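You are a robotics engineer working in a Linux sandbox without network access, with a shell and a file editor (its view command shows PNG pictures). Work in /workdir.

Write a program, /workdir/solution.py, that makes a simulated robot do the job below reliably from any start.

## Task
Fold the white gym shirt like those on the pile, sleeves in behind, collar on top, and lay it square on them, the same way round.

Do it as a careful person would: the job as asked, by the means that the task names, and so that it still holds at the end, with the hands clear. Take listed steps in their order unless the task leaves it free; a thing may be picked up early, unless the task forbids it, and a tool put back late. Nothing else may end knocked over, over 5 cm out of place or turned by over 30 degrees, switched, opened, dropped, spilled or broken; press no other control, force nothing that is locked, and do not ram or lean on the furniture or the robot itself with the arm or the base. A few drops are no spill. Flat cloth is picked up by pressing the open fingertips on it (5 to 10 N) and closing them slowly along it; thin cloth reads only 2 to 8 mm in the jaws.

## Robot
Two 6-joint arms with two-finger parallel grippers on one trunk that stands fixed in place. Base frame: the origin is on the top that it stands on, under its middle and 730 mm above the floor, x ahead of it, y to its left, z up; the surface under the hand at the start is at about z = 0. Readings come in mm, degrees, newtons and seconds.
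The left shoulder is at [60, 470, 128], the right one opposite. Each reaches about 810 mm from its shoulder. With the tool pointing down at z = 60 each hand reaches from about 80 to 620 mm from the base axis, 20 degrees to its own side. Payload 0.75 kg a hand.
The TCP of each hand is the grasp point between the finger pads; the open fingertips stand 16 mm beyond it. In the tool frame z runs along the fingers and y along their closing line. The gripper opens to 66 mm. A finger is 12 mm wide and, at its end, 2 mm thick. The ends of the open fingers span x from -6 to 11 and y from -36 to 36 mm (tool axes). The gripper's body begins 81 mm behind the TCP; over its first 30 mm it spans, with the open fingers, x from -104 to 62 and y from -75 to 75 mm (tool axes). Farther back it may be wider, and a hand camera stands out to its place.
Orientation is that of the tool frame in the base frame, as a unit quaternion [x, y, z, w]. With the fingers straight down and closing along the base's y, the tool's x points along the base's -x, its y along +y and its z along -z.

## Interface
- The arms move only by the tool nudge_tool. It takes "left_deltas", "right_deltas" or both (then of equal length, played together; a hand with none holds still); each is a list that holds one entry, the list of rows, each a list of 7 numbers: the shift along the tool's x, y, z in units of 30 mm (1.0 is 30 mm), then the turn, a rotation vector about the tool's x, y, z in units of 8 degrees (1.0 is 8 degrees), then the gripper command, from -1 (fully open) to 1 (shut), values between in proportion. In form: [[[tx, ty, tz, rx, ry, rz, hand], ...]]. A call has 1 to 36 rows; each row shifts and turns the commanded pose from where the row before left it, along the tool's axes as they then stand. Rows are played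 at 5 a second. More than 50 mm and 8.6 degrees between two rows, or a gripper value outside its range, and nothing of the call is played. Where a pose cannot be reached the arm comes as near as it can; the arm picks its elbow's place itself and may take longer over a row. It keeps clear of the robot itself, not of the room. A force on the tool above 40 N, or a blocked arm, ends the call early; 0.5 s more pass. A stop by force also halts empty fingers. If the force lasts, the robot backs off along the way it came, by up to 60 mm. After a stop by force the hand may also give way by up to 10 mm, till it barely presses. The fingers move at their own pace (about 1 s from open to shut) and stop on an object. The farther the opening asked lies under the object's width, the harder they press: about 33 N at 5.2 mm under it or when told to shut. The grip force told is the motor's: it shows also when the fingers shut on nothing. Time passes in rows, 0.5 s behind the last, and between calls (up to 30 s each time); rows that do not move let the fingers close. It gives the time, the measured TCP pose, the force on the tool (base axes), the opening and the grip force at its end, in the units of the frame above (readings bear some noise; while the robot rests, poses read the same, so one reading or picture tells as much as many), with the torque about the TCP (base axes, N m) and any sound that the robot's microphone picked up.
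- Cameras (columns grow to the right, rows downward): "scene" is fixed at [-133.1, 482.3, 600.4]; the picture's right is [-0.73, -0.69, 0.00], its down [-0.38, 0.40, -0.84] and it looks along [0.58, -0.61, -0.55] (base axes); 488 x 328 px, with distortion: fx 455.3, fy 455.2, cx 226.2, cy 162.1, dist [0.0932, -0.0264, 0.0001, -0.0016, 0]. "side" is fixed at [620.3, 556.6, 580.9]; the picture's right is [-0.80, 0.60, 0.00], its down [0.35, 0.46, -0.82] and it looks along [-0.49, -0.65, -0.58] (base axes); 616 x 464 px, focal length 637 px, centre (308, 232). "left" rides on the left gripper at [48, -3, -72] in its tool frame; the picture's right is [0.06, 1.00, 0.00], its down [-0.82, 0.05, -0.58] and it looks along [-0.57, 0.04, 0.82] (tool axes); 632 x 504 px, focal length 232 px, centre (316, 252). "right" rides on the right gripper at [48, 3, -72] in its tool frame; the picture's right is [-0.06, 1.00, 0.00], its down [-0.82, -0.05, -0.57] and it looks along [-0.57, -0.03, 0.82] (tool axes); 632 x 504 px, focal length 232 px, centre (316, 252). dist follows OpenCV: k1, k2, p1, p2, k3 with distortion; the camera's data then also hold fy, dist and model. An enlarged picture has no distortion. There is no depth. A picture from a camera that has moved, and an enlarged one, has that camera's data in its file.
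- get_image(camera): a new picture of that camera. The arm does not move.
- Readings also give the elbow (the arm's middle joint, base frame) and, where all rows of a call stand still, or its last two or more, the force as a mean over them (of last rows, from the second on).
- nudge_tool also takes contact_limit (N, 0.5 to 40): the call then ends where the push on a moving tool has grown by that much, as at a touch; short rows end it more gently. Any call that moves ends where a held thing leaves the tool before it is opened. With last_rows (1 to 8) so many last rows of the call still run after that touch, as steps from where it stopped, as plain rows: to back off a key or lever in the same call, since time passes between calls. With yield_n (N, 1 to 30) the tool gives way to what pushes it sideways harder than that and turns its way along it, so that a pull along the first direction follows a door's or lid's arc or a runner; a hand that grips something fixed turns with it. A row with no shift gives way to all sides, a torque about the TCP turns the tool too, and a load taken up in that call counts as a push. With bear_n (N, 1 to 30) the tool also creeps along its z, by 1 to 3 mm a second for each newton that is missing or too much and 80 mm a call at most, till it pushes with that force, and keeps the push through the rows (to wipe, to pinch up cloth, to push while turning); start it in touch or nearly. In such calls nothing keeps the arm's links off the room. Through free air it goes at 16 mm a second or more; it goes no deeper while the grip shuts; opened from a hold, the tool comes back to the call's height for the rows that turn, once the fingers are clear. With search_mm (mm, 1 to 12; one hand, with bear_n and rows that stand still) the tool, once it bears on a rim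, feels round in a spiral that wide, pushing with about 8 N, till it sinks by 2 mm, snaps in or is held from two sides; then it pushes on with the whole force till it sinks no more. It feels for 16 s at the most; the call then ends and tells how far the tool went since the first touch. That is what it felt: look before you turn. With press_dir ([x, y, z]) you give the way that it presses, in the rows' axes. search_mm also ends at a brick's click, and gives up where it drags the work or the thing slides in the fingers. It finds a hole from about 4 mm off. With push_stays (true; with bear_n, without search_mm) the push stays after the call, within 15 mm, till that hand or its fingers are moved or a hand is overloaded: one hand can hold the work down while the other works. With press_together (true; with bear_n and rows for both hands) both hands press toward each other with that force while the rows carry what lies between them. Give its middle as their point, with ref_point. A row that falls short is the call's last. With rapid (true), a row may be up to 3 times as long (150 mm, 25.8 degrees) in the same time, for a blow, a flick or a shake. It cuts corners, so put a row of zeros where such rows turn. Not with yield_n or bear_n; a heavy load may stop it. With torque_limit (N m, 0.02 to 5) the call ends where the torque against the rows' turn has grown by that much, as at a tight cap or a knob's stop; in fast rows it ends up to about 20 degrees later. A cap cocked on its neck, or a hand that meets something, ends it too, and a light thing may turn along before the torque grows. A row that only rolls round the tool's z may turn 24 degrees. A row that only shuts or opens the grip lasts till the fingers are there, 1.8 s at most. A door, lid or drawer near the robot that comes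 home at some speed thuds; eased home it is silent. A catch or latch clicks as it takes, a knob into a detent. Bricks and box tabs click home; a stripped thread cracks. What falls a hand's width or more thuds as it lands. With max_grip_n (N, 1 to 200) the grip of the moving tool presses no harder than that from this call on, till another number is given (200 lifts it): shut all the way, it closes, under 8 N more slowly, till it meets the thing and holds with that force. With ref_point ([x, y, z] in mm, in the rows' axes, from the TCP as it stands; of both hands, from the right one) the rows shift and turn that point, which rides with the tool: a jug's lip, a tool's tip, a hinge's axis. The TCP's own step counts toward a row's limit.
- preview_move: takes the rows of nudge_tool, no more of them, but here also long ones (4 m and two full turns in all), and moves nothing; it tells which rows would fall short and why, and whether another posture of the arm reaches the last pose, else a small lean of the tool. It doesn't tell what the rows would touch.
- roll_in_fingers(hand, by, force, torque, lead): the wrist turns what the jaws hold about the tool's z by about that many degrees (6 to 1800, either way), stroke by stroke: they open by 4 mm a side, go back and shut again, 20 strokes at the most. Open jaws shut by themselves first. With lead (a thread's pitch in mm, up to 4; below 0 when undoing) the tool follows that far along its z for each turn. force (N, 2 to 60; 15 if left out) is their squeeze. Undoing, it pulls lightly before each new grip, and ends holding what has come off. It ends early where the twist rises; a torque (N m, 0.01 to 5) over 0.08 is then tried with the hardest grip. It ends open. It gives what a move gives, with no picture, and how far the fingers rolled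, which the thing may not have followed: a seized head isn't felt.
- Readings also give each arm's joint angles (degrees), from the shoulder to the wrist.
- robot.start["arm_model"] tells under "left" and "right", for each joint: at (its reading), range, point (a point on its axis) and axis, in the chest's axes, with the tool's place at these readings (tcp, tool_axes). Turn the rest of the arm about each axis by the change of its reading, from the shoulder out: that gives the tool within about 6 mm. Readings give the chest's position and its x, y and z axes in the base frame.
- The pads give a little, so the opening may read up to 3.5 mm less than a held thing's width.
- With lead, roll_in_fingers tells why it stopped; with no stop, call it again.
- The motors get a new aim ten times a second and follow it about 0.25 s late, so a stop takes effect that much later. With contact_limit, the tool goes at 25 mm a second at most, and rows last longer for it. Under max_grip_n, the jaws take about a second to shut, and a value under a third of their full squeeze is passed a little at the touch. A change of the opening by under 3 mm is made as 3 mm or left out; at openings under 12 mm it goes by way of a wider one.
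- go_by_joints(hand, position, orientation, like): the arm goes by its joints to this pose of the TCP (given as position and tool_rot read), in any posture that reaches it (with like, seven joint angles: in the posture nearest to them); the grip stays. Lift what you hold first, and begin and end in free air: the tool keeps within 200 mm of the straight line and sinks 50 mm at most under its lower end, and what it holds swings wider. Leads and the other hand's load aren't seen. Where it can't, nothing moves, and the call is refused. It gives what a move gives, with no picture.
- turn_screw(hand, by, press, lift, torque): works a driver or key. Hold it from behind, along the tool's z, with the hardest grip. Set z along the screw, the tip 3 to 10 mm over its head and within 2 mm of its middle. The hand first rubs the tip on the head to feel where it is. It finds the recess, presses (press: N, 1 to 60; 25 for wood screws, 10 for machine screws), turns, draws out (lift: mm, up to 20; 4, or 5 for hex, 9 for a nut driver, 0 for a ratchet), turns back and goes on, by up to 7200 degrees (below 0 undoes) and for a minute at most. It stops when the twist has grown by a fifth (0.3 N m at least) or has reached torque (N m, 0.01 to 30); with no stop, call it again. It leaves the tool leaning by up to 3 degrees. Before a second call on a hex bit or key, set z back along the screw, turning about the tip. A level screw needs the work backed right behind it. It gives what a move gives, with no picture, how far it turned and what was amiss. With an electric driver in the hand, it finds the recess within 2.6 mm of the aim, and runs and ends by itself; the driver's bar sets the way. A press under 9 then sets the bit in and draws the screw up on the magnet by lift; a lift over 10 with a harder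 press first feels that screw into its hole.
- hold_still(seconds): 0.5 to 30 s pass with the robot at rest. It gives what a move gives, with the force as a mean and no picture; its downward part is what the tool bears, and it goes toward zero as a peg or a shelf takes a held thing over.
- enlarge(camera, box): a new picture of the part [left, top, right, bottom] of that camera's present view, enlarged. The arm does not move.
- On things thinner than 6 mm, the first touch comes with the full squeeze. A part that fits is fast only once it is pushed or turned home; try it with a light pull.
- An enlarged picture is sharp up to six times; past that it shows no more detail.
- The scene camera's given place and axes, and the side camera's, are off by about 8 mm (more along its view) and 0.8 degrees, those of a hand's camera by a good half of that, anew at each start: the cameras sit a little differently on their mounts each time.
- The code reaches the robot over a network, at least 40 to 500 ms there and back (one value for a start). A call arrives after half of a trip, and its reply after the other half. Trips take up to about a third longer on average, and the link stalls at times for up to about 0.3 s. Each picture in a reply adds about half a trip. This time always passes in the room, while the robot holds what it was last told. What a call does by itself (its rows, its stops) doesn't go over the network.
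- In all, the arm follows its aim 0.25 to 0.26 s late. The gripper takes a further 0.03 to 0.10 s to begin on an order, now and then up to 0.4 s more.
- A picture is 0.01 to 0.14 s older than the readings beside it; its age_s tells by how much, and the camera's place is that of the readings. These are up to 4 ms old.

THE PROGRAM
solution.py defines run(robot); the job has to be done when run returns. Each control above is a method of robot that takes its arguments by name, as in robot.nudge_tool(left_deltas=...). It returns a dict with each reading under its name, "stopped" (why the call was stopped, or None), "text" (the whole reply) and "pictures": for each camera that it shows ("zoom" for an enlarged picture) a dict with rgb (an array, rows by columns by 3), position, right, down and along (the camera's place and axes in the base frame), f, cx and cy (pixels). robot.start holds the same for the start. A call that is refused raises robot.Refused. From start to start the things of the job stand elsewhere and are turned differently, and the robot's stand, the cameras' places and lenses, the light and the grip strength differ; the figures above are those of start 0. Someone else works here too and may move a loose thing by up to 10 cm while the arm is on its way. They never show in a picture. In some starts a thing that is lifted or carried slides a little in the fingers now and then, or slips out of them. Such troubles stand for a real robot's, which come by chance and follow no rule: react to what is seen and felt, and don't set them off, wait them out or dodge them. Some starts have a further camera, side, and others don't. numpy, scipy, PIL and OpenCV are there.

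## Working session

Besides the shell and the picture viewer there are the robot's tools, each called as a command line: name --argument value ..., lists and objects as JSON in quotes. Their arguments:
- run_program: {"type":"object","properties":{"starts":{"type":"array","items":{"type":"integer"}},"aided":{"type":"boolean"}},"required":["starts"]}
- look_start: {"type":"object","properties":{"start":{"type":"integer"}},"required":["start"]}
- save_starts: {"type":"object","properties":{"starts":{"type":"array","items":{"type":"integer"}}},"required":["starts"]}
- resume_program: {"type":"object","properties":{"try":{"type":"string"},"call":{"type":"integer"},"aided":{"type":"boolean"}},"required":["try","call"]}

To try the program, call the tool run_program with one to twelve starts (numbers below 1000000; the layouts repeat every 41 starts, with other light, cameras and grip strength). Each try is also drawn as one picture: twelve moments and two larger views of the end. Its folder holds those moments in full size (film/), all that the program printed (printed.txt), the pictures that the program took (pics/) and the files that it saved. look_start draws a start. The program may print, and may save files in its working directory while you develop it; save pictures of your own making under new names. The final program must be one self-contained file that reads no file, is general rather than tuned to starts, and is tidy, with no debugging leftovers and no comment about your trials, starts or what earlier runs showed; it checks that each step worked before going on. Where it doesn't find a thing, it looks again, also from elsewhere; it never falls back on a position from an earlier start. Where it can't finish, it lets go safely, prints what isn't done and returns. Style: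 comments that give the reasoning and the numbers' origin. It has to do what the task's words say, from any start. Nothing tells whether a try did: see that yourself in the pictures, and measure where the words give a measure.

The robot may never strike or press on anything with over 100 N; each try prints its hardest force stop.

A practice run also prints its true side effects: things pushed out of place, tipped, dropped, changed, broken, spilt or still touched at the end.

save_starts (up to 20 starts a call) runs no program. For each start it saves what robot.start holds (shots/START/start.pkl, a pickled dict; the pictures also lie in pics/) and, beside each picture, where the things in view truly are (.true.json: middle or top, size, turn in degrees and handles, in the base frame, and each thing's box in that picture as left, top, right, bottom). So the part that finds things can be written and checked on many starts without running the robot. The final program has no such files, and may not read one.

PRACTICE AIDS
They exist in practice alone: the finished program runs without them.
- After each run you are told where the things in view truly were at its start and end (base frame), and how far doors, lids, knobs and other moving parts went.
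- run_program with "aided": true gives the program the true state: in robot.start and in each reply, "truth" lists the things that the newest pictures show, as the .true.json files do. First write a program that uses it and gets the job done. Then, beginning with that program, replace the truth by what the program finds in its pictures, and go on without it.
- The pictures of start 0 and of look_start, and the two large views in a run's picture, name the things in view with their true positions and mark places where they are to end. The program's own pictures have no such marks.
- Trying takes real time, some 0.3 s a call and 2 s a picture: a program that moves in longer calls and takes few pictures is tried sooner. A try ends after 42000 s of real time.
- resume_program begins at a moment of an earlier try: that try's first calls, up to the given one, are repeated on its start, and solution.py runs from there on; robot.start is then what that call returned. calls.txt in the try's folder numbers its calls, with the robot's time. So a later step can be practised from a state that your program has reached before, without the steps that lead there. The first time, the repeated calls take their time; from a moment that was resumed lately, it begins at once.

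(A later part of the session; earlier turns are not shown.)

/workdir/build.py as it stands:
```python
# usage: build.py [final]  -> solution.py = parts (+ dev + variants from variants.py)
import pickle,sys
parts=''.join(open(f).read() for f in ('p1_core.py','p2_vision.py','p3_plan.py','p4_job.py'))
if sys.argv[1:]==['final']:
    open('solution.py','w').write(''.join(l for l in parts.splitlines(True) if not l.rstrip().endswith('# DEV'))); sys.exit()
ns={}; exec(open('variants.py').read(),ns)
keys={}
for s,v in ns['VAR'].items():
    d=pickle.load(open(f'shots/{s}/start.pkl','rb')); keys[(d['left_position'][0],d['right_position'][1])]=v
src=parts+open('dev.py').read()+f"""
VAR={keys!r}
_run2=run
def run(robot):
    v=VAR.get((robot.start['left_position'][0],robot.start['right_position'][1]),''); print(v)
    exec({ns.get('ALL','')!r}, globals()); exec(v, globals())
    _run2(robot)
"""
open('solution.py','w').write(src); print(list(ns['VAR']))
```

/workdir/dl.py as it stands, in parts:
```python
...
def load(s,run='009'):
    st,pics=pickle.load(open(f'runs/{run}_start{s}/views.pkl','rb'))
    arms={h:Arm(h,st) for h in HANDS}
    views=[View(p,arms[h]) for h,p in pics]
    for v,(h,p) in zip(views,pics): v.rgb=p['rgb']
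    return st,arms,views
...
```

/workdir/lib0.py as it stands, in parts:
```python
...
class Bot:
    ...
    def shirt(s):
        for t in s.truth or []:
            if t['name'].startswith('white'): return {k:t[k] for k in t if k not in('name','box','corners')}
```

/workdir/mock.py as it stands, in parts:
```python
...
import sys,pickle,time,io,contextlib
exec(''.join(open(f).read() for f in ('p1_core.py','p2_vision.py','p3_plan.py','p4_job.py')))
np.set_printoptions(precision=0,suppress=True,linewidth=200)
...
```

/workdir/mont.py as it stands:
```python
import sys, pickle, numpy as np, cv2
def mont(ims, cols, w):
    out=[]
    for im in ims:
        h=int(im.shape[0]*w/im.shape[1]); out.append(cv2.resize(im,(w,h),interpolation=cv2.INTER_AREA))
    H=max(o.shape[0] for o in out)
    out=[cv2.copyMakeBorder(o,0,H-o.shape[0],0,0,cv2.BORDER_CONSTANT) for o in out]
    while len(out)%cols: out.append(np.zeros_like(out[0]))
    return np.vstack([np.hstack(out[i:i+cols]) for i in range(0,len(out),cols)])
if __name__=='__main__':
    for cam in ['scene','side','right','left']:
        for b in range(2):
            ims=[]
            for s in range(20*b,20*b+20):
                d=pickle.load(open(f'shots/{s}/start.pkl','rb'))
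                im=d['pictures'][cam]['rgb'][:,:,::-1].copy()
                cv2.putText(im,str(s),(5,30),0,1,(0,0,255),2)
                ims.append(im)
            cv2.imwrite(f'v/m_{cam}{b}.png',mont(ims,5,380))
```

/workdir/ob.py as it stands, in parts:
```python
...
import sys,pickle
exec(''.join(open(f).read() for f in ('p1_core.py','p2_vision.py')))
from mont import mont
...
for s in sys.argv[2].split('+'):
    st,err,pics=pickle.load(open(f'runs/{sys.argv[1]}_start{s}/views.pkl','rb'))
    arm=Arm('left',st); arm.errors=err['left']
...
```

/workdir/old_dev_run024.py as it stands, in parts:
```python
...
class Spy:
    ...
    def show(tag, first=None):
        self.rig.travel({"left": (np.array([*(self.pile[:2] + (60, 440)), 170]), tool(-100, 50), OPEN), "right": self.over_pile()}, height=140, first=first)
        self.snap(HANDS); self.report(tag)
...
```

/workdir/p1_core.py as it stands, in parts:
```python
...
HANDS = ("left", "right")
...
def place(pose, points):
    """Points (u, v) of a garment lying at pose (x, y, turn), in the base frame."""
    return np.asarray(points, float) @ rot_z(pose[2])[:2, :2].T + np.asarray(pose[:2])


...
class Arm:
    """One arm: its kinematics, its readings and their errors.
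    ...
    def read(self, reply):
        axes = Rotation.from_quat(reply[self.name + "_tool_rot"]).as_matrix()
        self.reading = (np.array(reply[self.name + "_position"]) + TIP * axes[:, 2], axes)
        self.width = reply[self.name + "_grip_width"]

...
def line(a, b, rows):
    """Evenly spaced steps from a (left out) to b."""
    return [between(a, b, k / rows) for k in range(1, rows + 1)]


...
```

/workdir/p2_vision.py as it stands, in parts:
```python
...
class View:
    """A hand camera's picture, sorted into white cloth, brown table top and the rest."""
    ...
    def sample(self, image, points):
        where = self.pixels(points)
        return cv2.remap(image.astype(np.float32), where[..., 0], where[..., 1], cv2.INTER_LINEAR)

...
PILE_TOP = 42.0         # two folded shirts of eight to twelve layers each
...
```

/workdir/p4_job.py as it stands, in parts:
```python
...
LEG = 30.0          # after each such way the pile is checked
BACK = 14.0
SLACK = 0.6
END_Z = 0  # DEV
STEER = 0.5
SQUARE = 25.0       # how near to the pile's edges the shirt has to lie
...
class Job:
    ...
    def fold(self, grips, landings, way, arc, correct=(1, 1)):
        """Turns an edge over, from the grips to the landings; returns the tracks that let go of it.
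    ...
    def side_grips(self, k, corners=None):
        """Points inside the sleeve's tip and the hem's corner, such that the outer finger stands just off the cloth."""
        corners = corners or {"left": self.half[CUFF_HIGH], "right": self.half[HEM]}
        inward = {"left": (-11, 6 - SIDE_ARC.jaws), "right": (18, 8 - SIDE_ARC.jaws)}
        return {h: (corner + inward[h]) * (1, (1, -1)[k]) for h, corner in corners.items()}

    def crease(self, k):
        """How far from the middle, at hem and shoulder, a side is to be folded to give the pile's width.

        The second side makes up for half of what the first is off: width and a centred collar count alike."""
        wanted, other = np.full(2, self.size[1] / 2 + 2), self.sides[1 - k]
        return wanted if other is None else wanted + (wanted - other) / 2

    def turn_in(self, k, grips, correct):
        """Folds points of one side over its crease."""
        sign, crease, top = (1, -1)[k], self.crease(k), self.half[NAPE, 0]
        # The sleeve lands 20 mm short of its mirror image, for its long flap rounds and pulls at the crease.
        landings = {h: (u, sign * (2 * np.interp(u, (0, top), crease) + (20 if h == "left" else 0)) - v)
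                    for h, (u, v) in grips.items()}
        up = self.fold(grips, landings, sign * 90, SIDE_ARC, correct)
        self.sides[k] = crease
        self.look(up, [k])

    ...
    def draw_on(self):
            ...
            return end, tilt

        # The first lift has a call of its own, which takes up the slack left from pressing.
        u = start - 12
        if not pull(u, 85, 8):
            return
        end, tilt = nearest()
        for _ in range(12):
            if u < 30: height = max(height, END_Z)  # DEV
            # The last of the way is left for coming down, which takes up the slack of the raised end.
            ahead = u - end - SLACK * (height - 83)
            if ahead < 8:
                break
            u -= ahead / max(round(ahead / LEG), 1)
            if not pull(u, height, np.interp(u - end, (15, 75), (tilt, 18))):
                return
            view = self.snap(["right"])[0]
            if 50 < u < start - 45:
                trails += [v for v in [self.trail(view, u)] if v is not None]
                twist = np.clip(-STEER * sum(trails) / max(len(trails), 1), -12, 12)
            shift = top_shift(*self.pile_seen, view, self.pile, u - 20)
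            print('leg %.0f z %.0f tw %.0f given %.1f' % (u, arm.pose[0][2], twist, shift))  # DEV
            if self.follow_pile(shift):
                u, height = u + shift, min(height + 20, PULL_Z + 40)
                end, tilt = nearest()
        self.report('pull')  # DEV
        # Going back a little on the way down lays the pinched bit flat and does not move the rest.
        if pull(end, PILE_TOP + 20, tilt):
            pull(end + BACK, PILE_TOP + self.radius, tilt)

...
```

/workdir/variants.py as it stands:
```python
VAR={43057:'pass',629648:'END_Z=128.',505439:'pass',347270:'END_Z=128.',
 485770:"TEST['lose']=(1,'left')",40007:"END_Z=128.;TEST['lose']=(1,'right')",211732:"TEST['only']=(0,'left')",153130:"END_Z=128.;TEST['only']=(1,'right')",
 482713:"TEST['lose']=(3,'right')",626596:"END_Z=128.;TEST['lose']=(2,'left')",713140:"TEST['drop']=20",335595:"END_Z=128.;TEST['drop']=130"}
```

View /workdir/v/show.png

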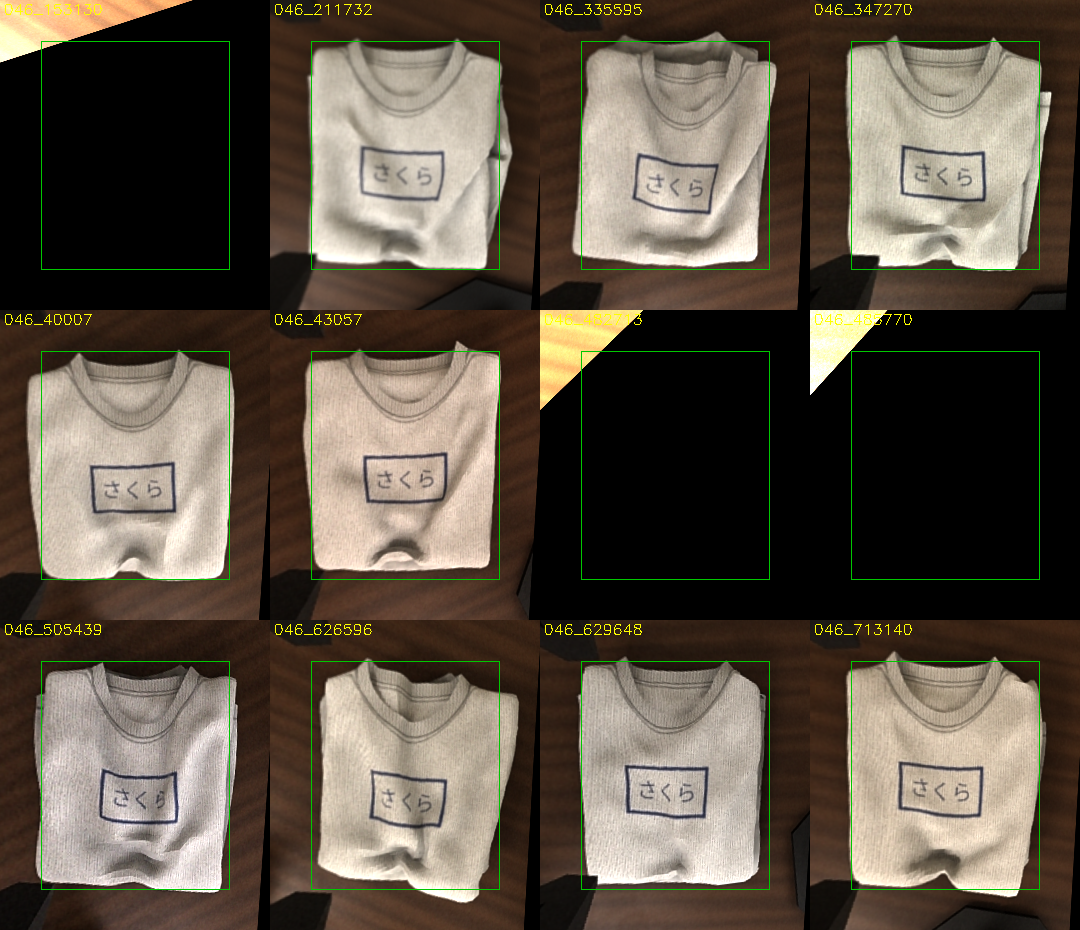

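```bash
cd /workdir && cat sv.py; for s in 153130 485770 482713 40007; do echo == $s; grep -E "^(  #[0-9]+ pic right|measure|tuck|stray|AGAIN|PINCH|slide|fold |Not)" runs/046_start$s/log.txt | tail -n +7 | cut -c1-190 | head -60; done
```

```text
# sv.py run start 'n1,n2,..' cols width [crop]   -> v/show.png by call number; start may be a list a+b
import sys,pickle,cv2,numpy as np
from mont import mont
run=sys.argv[1]; ims=[]
for s in sys.argv[2].split('+'):
    st,err,pics=pickle.load(open(f'runs/{run}_start{s}/views.pkl','rb'))
    sel=sys.argv[3].split(',')
    for q in sel:
        if q[0] in 'lrsc' and not q[0].isdigit():
            cam={'l':'left','r':'right','s':'side','c':'scene'}[q[0]]; L=[p for p in pics if p[1]==cam]
            got=eval('L[%s]'%q[1:]) if ':' in q else [L[int(q[1:])]] if -len(L)<=int(q[1:])<len(L) else []
        else: got=[p for p in pics if p[0]==int(q)]
        for n,cam,p,_,_ in got:
            im=cv2.imdecode(p['rgb'],1)[...,::-1].copy()
            if len(sys.argv)>6 and cam in('left','right'): x0,y0,x1,y1=map(int,sys.argv[6].split(',')); im=im[y0:y1,x0:x1].copy()
            cv2.putText(im,f'{s}:{n}{cam[0]}',(3,18),0,0.6,(0,0,255),2); ims.append(im)
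cv2.imwrite('v/show.png',mont(ims,int(sys.argv[4]),int(sys.argv[5])))
== 153130
slide [116.2  66.2   3.6] -> [340. -96.  90.] {'left': array([375., 130.]), 'right': array([ 45., -30.])} 22
  #21 pic right [[121, -101, 2], [101, 231, 2], [441, 338, 3], [470, -165, 2]] [545.0, 92.0, 2.0] 11.0
  #27 pic right [[490, -100, 2], [163, -89, 2], [84, 256, 2], [585, 239, 2]] [337.0, 337.0, 2.0] 10.0
measure [340. -96.  90.   0.   0.   0.   0.   0.   0.] -> [332.5 -94.9  88.4   0.    0.    0.    0.    0.    0. ] borne 1.00
fold right [465.8 -80.5   2. ] [384.1 -78.3  14. ] yaw 89 lean 11 roll 18 +0 slack 21 head 33
  #29 pic right [[490, -100, 2], [163, -89, 2], [84, 256, 2], [585, 239, 2]] [337.0, 337.0, 2.0] 10.0
PINCH {'right': 3.2}
  #37 pic right [[392, -99, 12], [167, -92, 2], [87, 256, 2], [580, 204, 1]] [343.0, 328.0, 2.0] 27.0
measure [332.5 -94.9  88.4   0.    0.    0.    0.   92.   92. ] -> [337.1 -96.   88.6   0.    3.5   0.    0.   98.5 102. ] borne 0.75
stray left 5664.0
stray right 144.0
stray left 13168.0
stray right 144.0
tuck {'left': array([302. , 243.7])}
fold left [551.7 189.9   2. ] [340.4 195.   14. ] yaw -74 lean 10 roll 35 +0 slack 11 head 35
PINCH {'left': 3.0}
  #48 pic right [[401, -100, 10], [167, -92, 2], [89, 259, 3], [329, 197, 15]] [347.0, 325.0, 2.0] 33.0
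measure [337.1 -96.   88.6   0.    3.5   0.    0.   92.   92. ] -> [334.7 -98.   87.9   0.    6.6   0.    0.  119.4 103.5] borne 0.87
AGAIN a part of the side stays outside its crease
stray left 0.0
stray right 96.0
fold left [119.3 239.    2. ] [385.8 229.2  14. ] yaw 90 lean 4 roll 35 +0 slack 19 head 50
fold right [202.5 -75.2   2. ] [311.  -79.2  14. ] yaw -90 lean 4 roll 35 +0 slack 21 head 38
  #51 pic right [[401, -100, 10], [167, -92, 2], [89, 259, 3], [329, 197, 15]] [347.0, 325.0, 2.0] 33.0
PINCH {'left': 3.5, 'right': 3.8}
  #59 pic right [[406, -101, 8], [310, -94, 18], [410, 227, 26], [327, 194, 11]] [342.0, 323.0, 2.0] 26.0
measure [334.7 -98.   87.9   0.    6.6  78.3  86.3 119.4 103.5] -> [ 329.  -110.1   88.1    7.9   11.6   80.8   79.7  125.4  104.2] borne 0.95
stray left 0.0
stray right 0.0
  #61 pic right [[406, -101, 8], [310, -94, 18], [410, 227, 26], [327, 194, 11]] [342.0, 323.0, 2.0] 26.0
slide [ 329.  -110.1   88.1] -> [572. -16. 180.] {'left': array([405.,   0.]), 'right': array([75.,  0.])} 23
  #64 pic right [[406, -101, 8], [310, -94, 18], [410, 227, 26], [327, 194, 11]] [342.0, 323.0, 2.0] 26.0
  #70 pic right [[555, 116, 15], [548, -43, 16], [221, 63, 25], [260, -19, 10]] [129.0, -11.0, 2.0] 26.0
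measure [572.  -16.  180.    7.9  11.6  80.8  79.7 125.4 104.2] -> [572.3 -12.9 179.8  10.4  12.   94.   76.3 144.6  97.2] borne 1.00
fold right [161.7 -71.4   2. ] [571.6 -69.3  24. ] yaw -119 lean 30 roll 0 +0 slack 6 head 15
fold left [167.4  70.    2. ] [567.3  94.1  24. ] yaw 89 lean 20 roll 0 +10 slack 13 head 52
  #72 pic right [[555, 116, 15], [548, -43, 16], [221, 63, 25], [260, -19, 10]] [129.0, -11.0, 2.0] 26.0
PINCH {'right': 4.3, 'left': 3.5}
  #81 pic right [[558, 120, 7], [555, -40, 10], [481, -16, 7], [482, -8, 19]] [601.0, 12.0, 2.0] 33.0
measure [488.   12.8  -0.2] [225.2 190. ] -> [494.8  19.6  -0.2 222.2 239.8] borne 0.90
  #88 pic right [[555, 110, 2], [546, -56, 9], [477, -27, 5], [477, -19, 17]] [594.0, -3.0, 2.0] 31.0
measure [494.8  19.6  -0.2] [222.2 239.8] -> [490.9   8.6  -3.5 220.9 243.1] borne 0.92
Not done: smoothing the shirt, and what follows it: it has come out at 221 x 243 mm
== 485770
slide [141.9 110.9   2.2] -> [ 340. -112.   90.] {'left': array([375., 130.]), 'right': array([ 35., -30.])} 22
  #21 pic right [[152, -56, 2], [138, 277, 2], [480, 377, 3], [501, -127, 3]] [579.0, 129.0, 2.0] 8.0
  #27 pic right [[504, -110, 2], [175, -107, 2], [88, 237, 3], [590, 234, 2]] [339.0, 324.0, 2.0] 7.0
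measure [ 340. -112.   90.    0.    0.    0.    0.    0.    0.] -> [ 337.4 -111.9   89.6    0.     0.     0.     0.     0.     0. ] borne 1.00
fold left [568.3 217.5   2. ] [314.2 219.3  14. ] yaw -74 lean 19 roll 35 +0 slack -1 head 23
fold right [470.6 -94.8   2. ] [387.6 -94.2  14. ] yaw 89 lean 11 roll 35 +0 slack 15 head 24
  #30 pic right [[504, -110, 2], [175, -107, 2], [88, 237, 3], [590, 234, 2]] [339.0, 324.0, 2.0] 7.0
PINCH {'left': 3.0, 'right': 3.6}
  #39 pic right [[497, -101, 6], [182, -108, 2], [100, 240, 2], [575, 192, 3]] [356.0, 313.0, 2.0] 28.0
measure [ 337.4 -111.9   89.6    0.     0.     0.     0.     0.     0. ] -> [ 344.2 -114.7   88.9    0.     0.     0.     0.     0.     0. ] borne 0.65
stray left 12608.0
stray right 3760.0
  #42 pic right [[497, -101, 6], [182, -108, 2], [100, 240, 2], [575, 192, 3]] [356.0, 313.0, 2.0] 28.0
stray left 12432.0
stray right 3472.0
tuck {'left': array([307.3, 229.9]), 'right': array([ 13.8, 155.6])}
fold left [543.8 177.7   2. ] [359.3 181.3  14. ] yaw -74 lean 10 roll 35 +0 slack 9 head 35
fold right [466.4 -85.3   2. ] [406.3 -84.2  14. ] yaw 89 lean 11 roll 35 +0 slack 16 head 43
PINCH {'left': 3.0, 'right': 2.4}
  #51 pic right [[434, -111, 13], [181, -108, 2], [100, 240, 2], [357, 182, 23]] [356.0, 314.0, 2.0] 32.0
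measure [ 344.2 -114.7   88.9    0.     0.     0.     0.    91.6   91.6] -> [ 343.6 -114.3   88.6    0.     3.3    0.     0.   128.2  105.3] borne 0.92
AGAIN a part of the side stays outside its crease
stray left 0.0
stray right 800.0
  #53 pic right [[434, -111, 13], [181, -108, 2], [100, 240, 2], [357, 182, 23]] [356.0, 314.0, 2.0] 32.0
stray left 0.0
stray right 592.0
tuck {'right': array([ 61.2, 123. ])}
fold right [434.4 -37.2   2. ] [439.7 -37.3  14. ] yaw 89 lean 11 roll 35 +0 slack 19 head 43
PINCH {'right': 3.3}
  #62 pic right [[437, -109, 18], [181, -108, 2], [100, 240, 2], [358, 182, 23]] [356.0, 313.0, 2.0] 32.0
measure [ 343.6 -114.3   88.6    0.     3.3    0.     0.    91.6   91.6] -> [ 343.3 -114.7   88.6    0.     2.9    0.     0.   110.2  111.9] borne 0.84
AGAIN a part of the side stays outside its crease
stray left 0.0
stray right 224.0
fold left [123.1 221.9   2. ] [396.9 215.   14. ] yaw 90 lean 4 roll 35 +0 slack 22 head 50
fold right [210.7 -93.4   2. ] [312.4 -95.9  14. ] yaw -90 lean 4 roll 35 +0 slack 23 head 50
  #65 pic right [[437, -109, 18], [181, -108, 2], [100, 240, 2], [358, 182, 23]] [356.0, 313.0, 2.0] 32.0
PINCH {'left': 3.0, 'right': 3.0}
  #73 pic right [[447, -112, 17], [336, -110, 20], [413, 225, 17], [355, 176, 9]] [351.0, 306.0, 2.0] 28.0
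measure [ 343.3 -114.7   88.6    0.     2.9   82.3   81.4  110.2  111.9] -> [ 340.1 -129.8   89.1    8.5   11.3   79.7   85.4  116.7  115.8] borne 0.97
stray left 0.0
stray right 0.0
  #75 pic right [[447, -112, 17], [336, -110, 20], [413, 225, 17], [355, 176, 9]] [351.0, 306.0, 2.0] 28.0
slide [ 340.1 -129.8   89.1] -> [572. -16. 180.] {'left': array([405.,   0.]), 'right': array([75.,  0.])} 23
  #78 pic right [[447, -112, 17], [336, -110, 20], [413, 225, 17], [355, 176, 9]] [351.0, 306.0, 2.0] 28.0
  #84 pic right [[563, 116, 16], [549, -31, 16], [215, 55, 17], [266, -3, 9]] [134.0, -10.0, 2.0] 24.0
measure [572.  -16.  180.    8.5  11.3  79.7  85.4 116.7 115.8] -> [569.7 -14.3 179.5  14.6   8.9  93.6  83.  141.5 106.3] borne 0.99
fold right [157.9 -78.    2. ] [568. -80.  24.] yaw -89 lean 20 roll 0 +10 slack 9 head 10
fold left [167.8  79.2   2. ] [560.9  99.3  24. ] yaw 89 lean 20 roll 0 +10 slack 11 head 52
  #86 pic right [[563, 116, 16], [549, -31, 16], [215, 55, 17], [266, -3, 9]] [134.0, -10.0, 2.0] 24.0
PINCH {'right': 4.2, 'left': 2.4}
  #95 pic right [[572, 126, 7], [557, -31, 6], [475, -29, 6], [481, 8, 21]] [595.0, 2.0, 2.0] 39.0
measure [484.4  10.3  -0.5] [226.5 189.2] -> [486.5  13.3  -2.  215.6 237.5] borne 0.93
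  #102 pic right [[570, 126, 2], [553, -37, 9], [471, -31, 5], [478, 3, 16]] [591.0, 4.0, 2.0] 38.0
measure [486.5  13.3  -2. ] [215.6 237.5] -> [483.5  15.   -3.  214.7 247.8] borne 0.94
Not done: smoothing the shirt, and what follows it: it has come out at 215 x 248 mm
== 482713
slide [116.1  70.9  -2.3] -> [ 340. -112.   90.] {'left': array([375., 130.]), 'right': array([ 45., -30.])} 24
  #21 pic right [[106, -95, 2], [120, 238, 2], [470, 309, 3], [448, -195, 3]] [547.0, 53.0, 2.0] 8.0
  #27 pic right [[490, -118, 2], [163, -100, 2], [89, 242, 2], [588, 219, 2]] [341.0, 321.0, 2.0] 9.0
measure [ 340. -112.   90.    0.    0.    0.    0.    0.    0.] -> [ 333.1 -113.8   87.9    0.     0.     0.     0.     0.     0. ] borne 0.99
fold left [572.8 208.5   2. ] [319.8 217.6  14. ] yaw -74 lean 19 roll 35 +0 slack -3 head 23
fold right [ 465.9 -100.5    2. ] [384.3 -97.6  14. ] yaw 89 lean 11 roll 35 +0 slack 18 head 43
  #30 pic right [[490, -118, 2], [163, -100, 2], [89, 242, 2], [588, 219, 2]] [341.0, 321.0, 2.0] 9.0
PINCH {'left': 2.5, 'right': 3.1}
  #38 pic right [[368, -109, 16], [166, -99, 2], [96, 245, 2], [297, 221, 15]] [353.0, 315.0, 2.0] 24.0
measure [ 333.1 -113.8   87.9    0.     0.     0.     0.    91.4   91.4] -> [ 335.7 -114.5   87.     0.     5.3    0.     0.    93.2   93.4] borne 0.99
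stray left 0.0
stray right 0.0
fold left [125.3 227.6   2. ] [380.  214.3  14. ] yaw 90 lean 4 roll 35 +0 slack 21 head 50
fold right [204.6 -89.6   2. ] [288. -94.  14.] yaw -90 lean 4 roll 35 +0 slack 27 head 50
  #41 pic right [[368, -109, 16], [166, -99, 2], [96, 245, 2], [297, 221, 15]] [353.0, 315.0, 2.0] 24.0
PINCH {'left': 2.7, 'right': 3.8}
  #49 pic right [[373, -114, 15], [297, -103, 18], [388, 223, 16], [290, 216, 11]] [343.0, 311.0, 2.0] 22.0
measure [ 335.7 -114.5   87.     0.     5.3   90.5   90.4   93.2   93.4] -> [ 332.2 -124.5   88.6    5.4    6.4   90.2   92.    98.6   93.5] borne 1.00
stray left 0.0
stray right 0.0
  #51 pic right [[373, -114, 15], [297, -103, 18], [388, 223, 16], [290, 216, 11]] [343.0, 311.0, 2.0] 22.0
slide [ 332.2 -124.5   88.6] -> [572.   0. 180.] {'left': array([405.,   0.]), 'right': array([75.,  0.])} 23
  #54 pic right [[373, -114, 15], [297, -103, 18], [388, 223, 16], [290, 216, 11]] [343.0, 311.0, 2.0] 22.0
  #60 pic right [[557, 31, 16], [545, -44, 14], [221, 59, 15], [230, -39, 11]] [133.0, 11.0, 2.0] 22.0
measure [572.   -0.  180.    5.4   6.4  90.2  92.   98.6  93.5] -> [575.4  -8.8 177.5  11.2   8.4  92.7  90.6 102.5  91.4] borne 0.98
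fold right [164.1 -65.7   2. ] [570.3 -89.8  24. ] yaw -89 lean 20 roll 0 +10 slack 13 head 52
fold left [170.9  84.2   2. ] [577.4  82.1  24. ] yaw 89 lean 20 roll 0 +20 slack 10 head 43
  #62 pic right [[557, 31, 16], [545, -44, 14], [221, 59, 15], [230, -39, 11]] [133.0, 11.0, 2.0] 22.0
PINCH {'right': 2.9, 'left': 4.2}
  #72 pic right [[565, 35, 16], [550, -41, 13], [240, 74, 18], [270, -11, 11]] [213.0, 76.0, 2.0] 42.0
measure [575.4  -8.8 177.5  11.2   8.4  92.7  90.6 102.5  91.4] -> [608.   -3.4 175.8  14.4  17.5  98.7  82.  108.5  88.4] borne 0.63
AGAIN the cloth slips from the fingers
fold right [193.2 -38.9   2. ] [597.4 -78.1  24. ] yaw -88 lean 28 roll 0 +10 slack 4 head 40
fold left [205.2  99.1   2. ] [607.4  82.   24. ] yaw 104 lean 21 roll 0 +20 slack 10 head 43
  #74 pic right [[565, 35, 16], [550, -41, 13], [240, 74, 18], [270, -11, 11]] [213.0, 76.0, 2.0] 42.0
  #77 pic right [[565, 35, 16], [550, -41, 13], [240, 74, 18], [270, -11, 11]] [213.0, 76.0, 2.0] 42.0
measure [608.   -3.4 175.8  14.4  17.5  98.7  82.  108.5  88.4] -> [609.1  -6.7 175.3  22.7  29.  101.5  74.4 112.   88.9] borne 0.66
AGAIN the shirt does not stay where it is seen
fold right [194.5 -31.3   2. ] [588.3 -76.6  24. ] yaw -88 lean 28 roll 0 +10 slack 5 head 40
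fold left [207.3  99.4   2. ] [598.8  76.4  24. ] yaw 104 lean 21 roll 0 +20 slack 10 head 43
  #80 pic right [[565, 35, 16], [550, -41, 13], [240, 74, 18], [270, -11, 11]] [213.0, 76.0, 2.0] 42.0
PINCH {'right': 0.0, 'left': 3.4}
PINCH {'right': 0.0}
PINCH {'right': 0.0}
  #98 pic right [[564, 37, 16], [549, -40, 13], [241, 74, 17], [272, -11, 10]] [217.0, 78.0, 2.0] 42.0
measure [609.1  -6.7 175.3  22.7  29.  101.5  74.4 112.   88.9] -> [616.4  -8.3 175.5  33.7  38.8 101.9  70.9 114.5  91.3] borne 0.70
AGAIN the cloth cannot be pinched
fold right [202.2 -31.    2. ] [585.6 -75.9  24. ] yaw -88 lean 28 roll 0 +10 slack 5 head 40
fold left [215.3  98.6   2. ] [594.5  76.1  24. ] yaw 88 lean 35 roll 0 +20 slack 3 head 17
  #101 pic right [[564, 37, 16], [549, -40, 13], [241, 74, 17], [272, -11, 10]] [217.0, 78.0, 2.0] 42.0
  #104 pic right [[564, 37, 16], [549, -40, 13], [241, 74, 17], [272, -11, 10]] [217.0, 78.0, 2.0] 42.0
measure [616.4  -8.3 175.5  33.7  38.8 101.9  70.9 114.5  91.3] -> [617.5 -12.  175.1  45.1  44.7 101.5  67.1 116.9  93.1] borne 0.79
AGAIN the shirt does not stay where it is seen
fold right [203.5 -28.    2. ] [577.8 -76.3  24. ] yaw -88 lean 28 roll 0 +10 slack 5 head 40
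fold left [218.1  99.4   2. ] [586.9  73.7  24. ] yaw 88 lean 28 roll 0 +20 slack 5 head 29
  #107 pic right [[564, 37, 16], [549, -40, 13], [241, 74, 17], [272, -11, 10]] [217.0, 78.0, 2.0] 42.0
PINCH {'right': 0.0, 'left': 1.9}
PINCH {'right': 0.0, 'left': 3.6}
PINCH {'right': 0.0}
  #126 pic right [[564, 36, 16], [549, -40, 13], [245, 73, 19], [274, -13, 10]] [226.0, 77.0, 2.0] 42.0
== 40007
slide [156.9 127.7  14.4] -> [340. -80.  90.] {'left': array([375., 120.]), 'right': array([ 35., -50.])} 19
  #21 pic right [[195, -33, 2], [115, 290, 2], [431, 457, 3], [552, -33, 3]] [577.0, 233.0, 2.0] 8.0
  #27 pic right [[493, -79, 2], [164, -68, 2], [85, 275, 2], [585, 260, 2]] [337.0, 357.0, 2.0] 7.0
measure [340. -80.  90.   0.   0.   0.   0.   0.   0.] -> [331.9 -77.4  88.8   0.    0.    0.    0.    0.    0. ] borne 1.00
fold left [566.6 248.9   2. ] [317.8 254.2  14. ] yaw -74 lean 10 roll 35 +0 slack 6 head 35
fold right [463.8 -62.2   2. ] [387.3 -60.6  14. ] yaw 89 lean 11 roll 35 +0 slack 18 head 25
  #30 pic right [[493, -79, 2], [164, -68, 2], [85, 275, 2], [585, 260, 2]] [337.0, 357.0, 2.0] 7.0
PINCH {'left': 2.9, 'right': 3.1}
  #39 pic right [[491, -73, 6], [169, -66, 2], [91, 276, 2], [576, 254, 13]] [345.0, 355.0, 2.0] 15.0
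measure [331.9 -77.4  88.8   0.    0.    0.    0.    0.    0. ] -> [337.7 -77.5  88.8   0.    0.    0.    0.    0.    0. ] borne 1.00
stray left 15888.0
stray right 5504.0
  #42 pic right [[491, -73, 6], [169, -66, 2], [91, 276, 2], [576, 254, 13]] [345.0, 355.0, 2.0] 15.0
stray left 15456.0
stray right 5360.0
tuck {'left': array([338.7, 247.4]), 'right': array([ 16.9, 162. ])}
fold left [555.8 245.7   2. ] [339.6 250.2  14. ] yaw -74 lean 10 roll 35 +0 slack 4 head 35
fold right [466.4 -45.3   2. ] [397.1 -43.9  14. ] yaw 74 lean 19 roll 35 +0 slack 10 head 23
PINCH {'left': 2.6, 'right': 2.6}
  #51 pic right [[397, -67, 19], [176, -68, 2], [95, 277, 2], [316, 256, 19]] [349.0, 354.0, 2.0] 32.0
measure [337.7 -77.5  88.8   0.    0.    0.    0.   93.3  93.3] -> [341.9 -77.9  88.6   0.   12.9   0.    0.  100.  103. ] borne 1.00
AGAIN a part of the side stays outside its crease
stray left 0.0
stray right 0.0
fold left [122.2 258.8   2. ] [379.9 252.5  14. ] yaw 90 lean 4 roll 35 +0 slack 15 head 50
fold right [210.7 -56.7   2. ] [294.  -58.7  14. ] yaw -90 lean 4 roll 35 +0 slack 20 head 36
  #54 pic right [[397, -67, 19], [176, -68, 2], [95, 277, 2], [316, 256, 19]] [349.0, 354.0, 2.0] 32.0
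PINCH {'left': 2.9, 'right': 3.9}
  #62 pic right [[407, -71, 19], [303, -71, 17], [387, 260, 16], [309, 250, 11]] [342.0, 348.0, 2.0] 32.0
measure [341.9 -77.9  88.6   0.   12.9  90.   88.5 100.  103. ] -> [338.8 -88.7  89.9   7.4  14.   89.2  90.6 103.9 104.1] borne 1.00
stray left 0.0
stray right 0.0
  #64 pic right [[407, -71, 19], [303, -71, 17], [387, 260, 16], [309, 250, 11]] [342.0, 348.0, 2.0] 32.0
slide [338.8 -88.7  89.9] -> [588.   0. 175.] {'left': array([405.,   0.]), 'right': array([75.,  0.])} 22
  #67 pic right [[407, -71, 19], [303, -71, 17], [387, 260, 16], [309, 250, 11]] [342.0, 348.0, 2.0] 32.0
  #73 pic right [[572, 66, 15], [553, -51, 16], [239, 87, 15], [239, 9, 11]] [145.0, 53.0, 2.0] 30.0
measure [588.   -0.  175.    7.4  14.   89.2  90.6 103.9 104.1] -> [582.1 -11.  171.8  11.2  12.7  93.6  89.4 109.5  97.1] borne 0.91
fold right [166.5 -25.5   2. ] [567.5 -90.   24. ] yaw -90 lean 3 roll 0 +20 slack 4 head 36
fold left [191.4 127.    2. ] [589.5  85.1  24. ] yaw 88 lean 35 roll 0 +20 slack 2 head 17
  #75 pic right [[572, 66, 15], [553, -51, 16], [239, 87, 15], [239, 9, 11]] [145.0, 53.0, 2.0] 30.0
PINCH {'right': 2.1, 'left': 3.1}
  #84 pic right [[599, 90, 12], [566, -58, 10], [520, 30, 5], [501, -29, 11]] [598.0, -22.0, 2.0] 36.0
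measure [498.2   9.1  -8.2] [226.8 192.7] -> [501.4   9.8 -13.6 217.5 213.3] borne 0.86
  #91 pic right [[607, 116, 8], [568, -36, 10], [525, 52, 5], [506, -7, 11]] [605.0, 3.0, 2.0] 34.0
measure [501.4   9.8 -13.6] [217.5 213.3] -> [505.6  32.2 -14.3 218.8 213. ] borne 0.86
  #94 pic right [[607, 116, 8], [568, -36, 10], [525, 52, 5], [506, -7, 11]] [605.0, 3.0, 2.0] 34.0
  #96 pic right [[607, 116, 8], [568, -36, 10], [525, 52, 5], [506, -7, 11]] [605.0, 3.0, 2.0] 34.0
  #101 pic right [[518, -277, 8], [432, -407, 10], [419, -310, 5], [381, -360, 10]] [479.0, -383.0, 2.0] 34.0
measure [ 383.7 -334.   -33.3] [218.8 213. ] -> [ 393.9 -324.3  -33.7  221.5  210.1] borne 0.95
  #103 pic right [[518, -277, 8], [432, -407, 10], [419, -310, 5], [381, -360, 10]] [479.0, -383.0, 2.0] 34.0
  #105 pic right [[518, -277, 8], [432, -407, 10], [419, -310, 5], [381, -360, 10]] [479.0, -383.0, 2.0] 34.0
PINCH {'right': 3.4}
  #112 pic right [[454, -234, 9], [369, -367, 9], [361, -268, 7], [323, -319, 11]] [417.0, -344.0, 2.0] 119.0
  #114 pic right [[429, -215, 9], [347, -350, 9], [337, -252, 9], [300, -304, 13]] [395.0, -326.0, 2.0] 121.0
  #116 pic right [[406, -203, 9], [328, -337, 10], [313, -239, 12], [279, -295, 19]] [374.0, -312.0, 2.0] 123.0
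  #118 pic right [[388, -195, 10], [306, -327, 10], [297, -231, 24], [265, -288, 35]] [352.0, -302.0, 2.0] 122.0
  #120 pic right [[367, -183, 10], [284, -314, 11], [285, -223, 43], [250, -278, 52]] [330.0, -287.0, 2.0] 118.0
  #122 pic right [[339, -172, 4], [264, -301, 20], [258, -208, 55], [227, -265, 68]] [295.0, -266.0, 5.0] 139.0
  #124 pic right [[325, -167, 28], [247, -292, 47], [231, -191, 50], [199, -248, 62]] [282.0, -260.0, 32.0] 135.0
  #126 pic right [[297, -142, 29], [222, -272, 51], [204, -173, 50], [173, -229, 58]] [263.0, -244.0, 43.0] 141.0
```

```bash
cd /workdir && cat ob.py | head -30; cat > pl.py <<'EOF'
# pl.py RUN start:n,n,.. start:n.. cols -> views rectified in the shirt's frame of that moment (z=8)
import sys,pickle
exec(''.join(open(f).read() for f in ('p1_core.py','p2_vision.py')))
from mont import mont
ims=[]
for a in sys.argv[2:-1]:
    s,sel=a.split(':')
    st,err,pics=pickle.load(open(f'runs/{sys.argv[1]}_start{s}/views.pkl','rb')); arms={h:Arm(h,st) for h in HANDS}
    for h in HANDS: arms[h].errors=err[h]
    for q in sel.split(','):
        n,cam,p,J,T=[p for p in pics if p[0]==int(q)][0]; rgb=cv2.imdecode(p['rgb'],1); v=View(dict(p,rgb=rgb),arms[cam])
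        u0=-230 if 'package' in J else 0
        g=np.stack(np.meshgrid(np.arange(490,-40,-1.5)+u0,np.arange(270,-270,-1.5),indexing='ij'),-1)
        im=v.sample(rgb,np.dstack([place(J['pose'],g),np.full(g.shape[:2],8.)]))
        im=np.clip(im*235./np.percentile(im,97),0,255)/255; im=(255*im**1.3).astype(np.uint8)[...,::-1].copy()
        for vv in (-92,0,92): cv2.line(im,(int((270-vv)/1.5),0),(int((270-vv)/1.5),400),(0,200,0),1)
        cv2.putText(im,f'{s}:{n}{cam[0]}',(3,14),0,0.5,(0,255,255),1); ims.append(im)
cv2.imwrite('v/show.png',mont(ims,int(sys.argv[-1]),360))
EOF
python3 pl.py 046 153130:37,48,59,70 485770:39,51,62,84 482713:60,71,72,98 4
```

```text
# ob.py RUN a+b cols : oblique final views (left hand's last picture), cropped about the pile
import sys,pickle
exec(''.join(open(f).read() for f in ('p1_core.py','p2_vision.py')))
from mont import mont
ims=[]
for s in sys.argv[2].split('+'):
    st,err,pics=pickle.load(open(f'runs/{sys.argv[1]}_start{s}/views.pkl','rb'))
    arm=Arm('left',st); arm.errors=err['left']
    n,cam,p,J,T=[q for q in pics if q[1]=='left'][-1]
    rgb=cv2.imdecode(p['rgb'],1); v=View(dict(p,rgb=rgb),arm); pos=v.camera()[0]; c=at_height(J['pile'],40)
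    a=(c-pos)/np.linalg.norm(c-pos); r=np.cross(a,UP); r/=np.linalg.norm(r); d=np.cross(a,r)
    g=np.meshgrid(np.arange(-170,170,.8),np.arange(-100,100,.8))
    im=v.sample(rgb,c+g[0][...,None]*r+g[1][...,None]*d); im=np.clip(im*235/np.percentile(im,97),0,255).astype(np.uint8)[...,::-1].copy()
    cv2.putText(im,s,(3,14),0,0.5,(0,255,255),1); ims.append(im)
k=int(sys.argv[3]); ims+=[ims[0]*0]*(-len(ims)%k)
cv2.imwrite('v/show.png',np.vstack([np.hstack(ims[i:i+k]) for i in range(0,len(ims),k)]))
```

View /workdir/v/show.png

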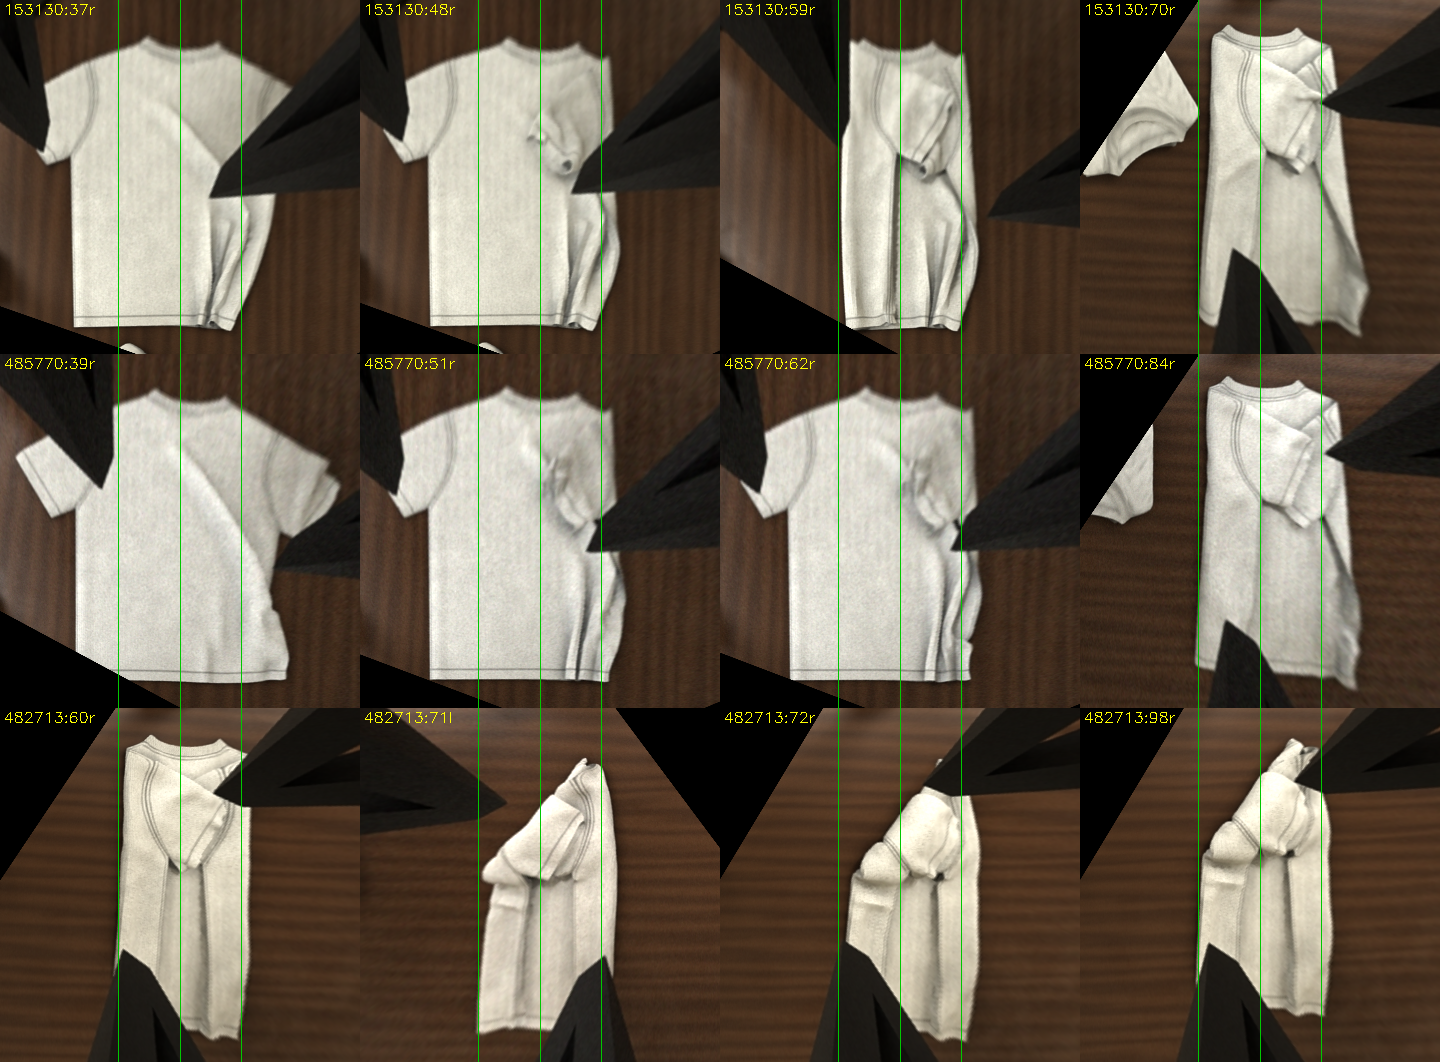

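```bash
cd /workdir && python3 ob.py 046 347270+43057+629648+505439+211732+713140 3 && cp v/show.png v/a.png && python3 ob.py 044 503581+505439+629648 3 && python3 -c "
import cv2,numpy as np
cv2.imwrite('v/show.png',np.vstack([cv2.imread('v/a.png'),cv2.imread('v/show.png')]))"
```

```text
(no output)
```

View /workdir/v/show.png

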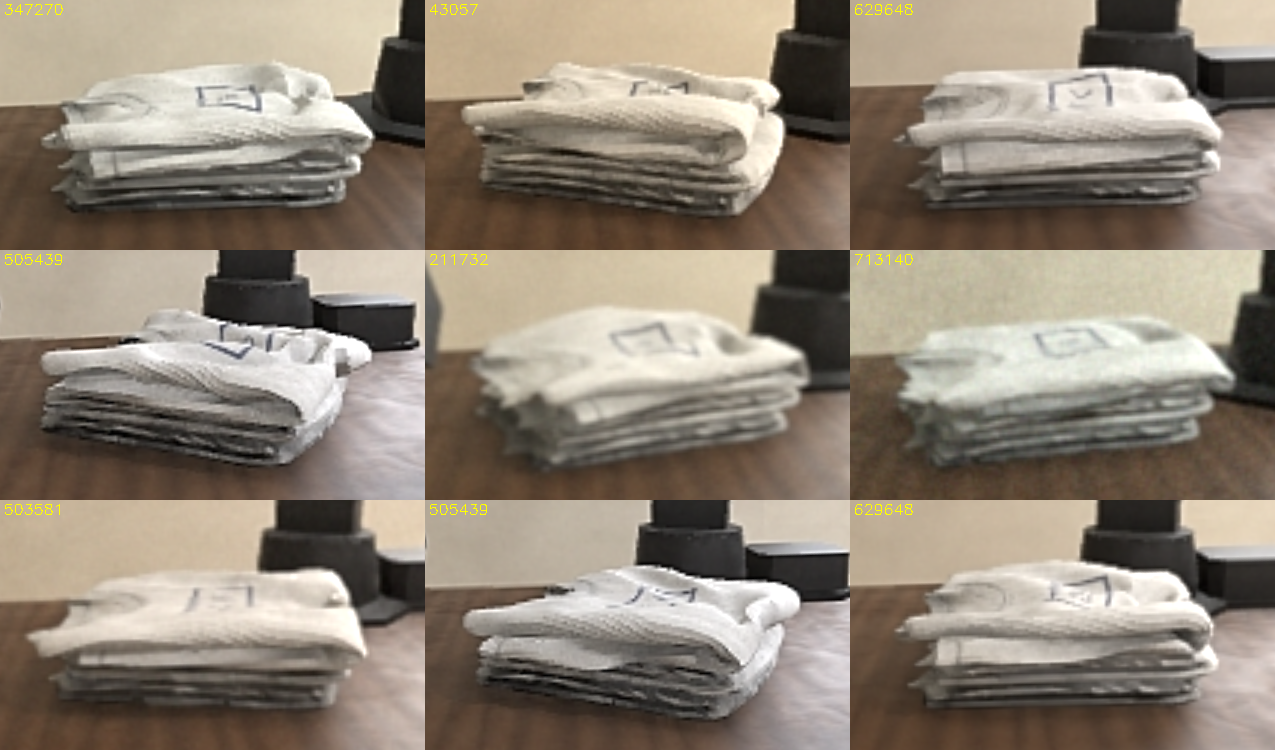

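View /workdir/runs/046_start347270/film.png

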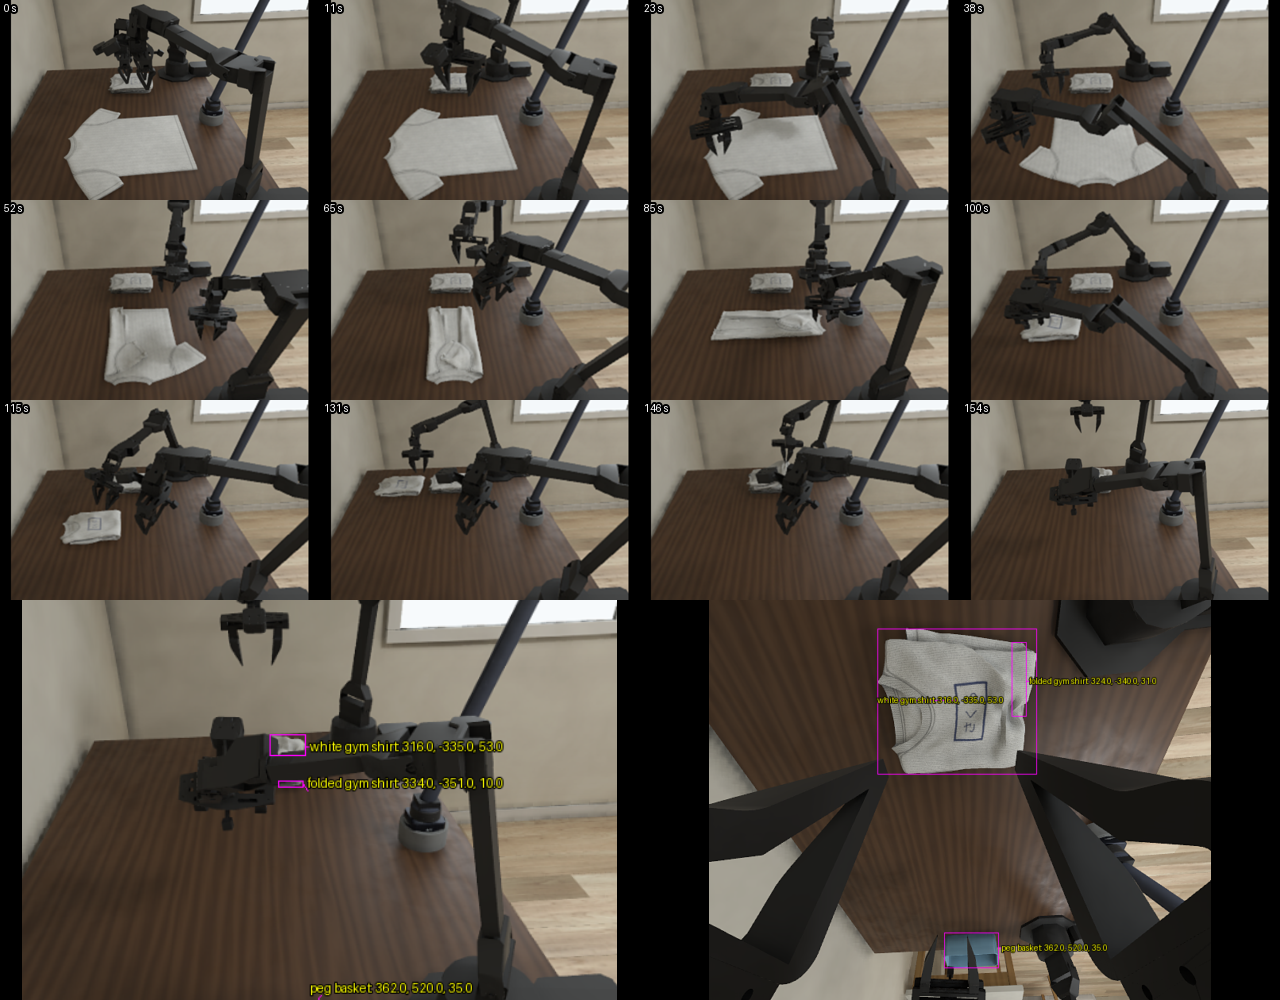

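```bash
cd /workdir && python3 - <<'EOF'
s=open('p4_job.py').read()
s=s.replace("            if u < 30: height = max(height, END_Z)  # DEV\n","").replace("END_Z = 0  # DEV\n","")
s=s.replace('''            ahead = u - end - SLACK * (height - 83)
''','''            ahead = u - end - SLACK * (height - PILE_TOP - 2 * self.radius)
''')
old=s[s.index("        # The sleeve lands 20 mm short"):s.index("        up = self.fold(grips, landings, sign * 90")]
new='''        # Wherever a corner is taken up, it belongs at the mirror image of its place in the flat shirt.
        # The sleeve lands 20 mm short of that, for its long flap rounds and pulls at the crease.
        flat = self.side_grips(k)
        landings = {h: (u, sign * (2 * np.interp(u, (0, top), crease) + (20 if h == "left" else 0)) - flat[h][1])
                    for h, (u, _) in grips.items()}
'''
s=s.replace(old,new)
s=s.replace('''BACK = 14.0
SLACK = 0.6
STEER = 0.5
''','''SLACK = 0.6         # the way that the hanging end needs to lie down straight, per mm of its height
STEER = 0.5         # degrees that the pinch is turned per mm that the collar trails aside
BACK = 14.0         # the hand goes back this far as it sets down, which lays the pinched bit flat
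''')
s=s.replace("        # Going back a little on the way down lays the pinched bit flat and does not move the rest.\n","")
open('p4_job.py','w').write(s)
import random
random.seed(47)
used=[344196,40007,153130,482713,626596,713140,335595,70708,332269,211732,500501,631224,347270,485770,716192,43057,629648,338673,73774,214815,156187,503581,634292,335362,775007,112366,655741,355583,53579,4709,199707,792035,635908,505439]
print(sorted(set(range(41))-{u%41 for u in used}))
print([l+41*random.randrange(100,24000) for l in (3,6,9,12,17,21,30,1,24,25,33,7)])
EOF
echo "VAR={}" > variants.py; python3 build.py; python3 mock.py 3 2>&1 | tail -12
```

```text
[3, 6, 9, 12, 17, 21, 30, 40]
[476792, 88074, 582045, 747893, 613582, 770944, 465544, 349936, 692555, 523431, 531311, 831077]
[]
nearest -106.1922869291454 -12 0
leg 123 z 108 tw 0 given 0.0
leg 94 z 108 tw -0 given 0.0
leg 65 z 108 tw -0 given 0.0
leg 36 z 108 tw -0 given 0.0
leg 7 z 108 tw -0 given 0.0
leg -23 z 108 tw -0 given 0.0
leg -52 z 108 tw -0 given 0.0
leg -81 z 108 tw -0 given 0.0
short -10.0
The shirt lies folded on the pile.
cpu 2.4 sim 170
```

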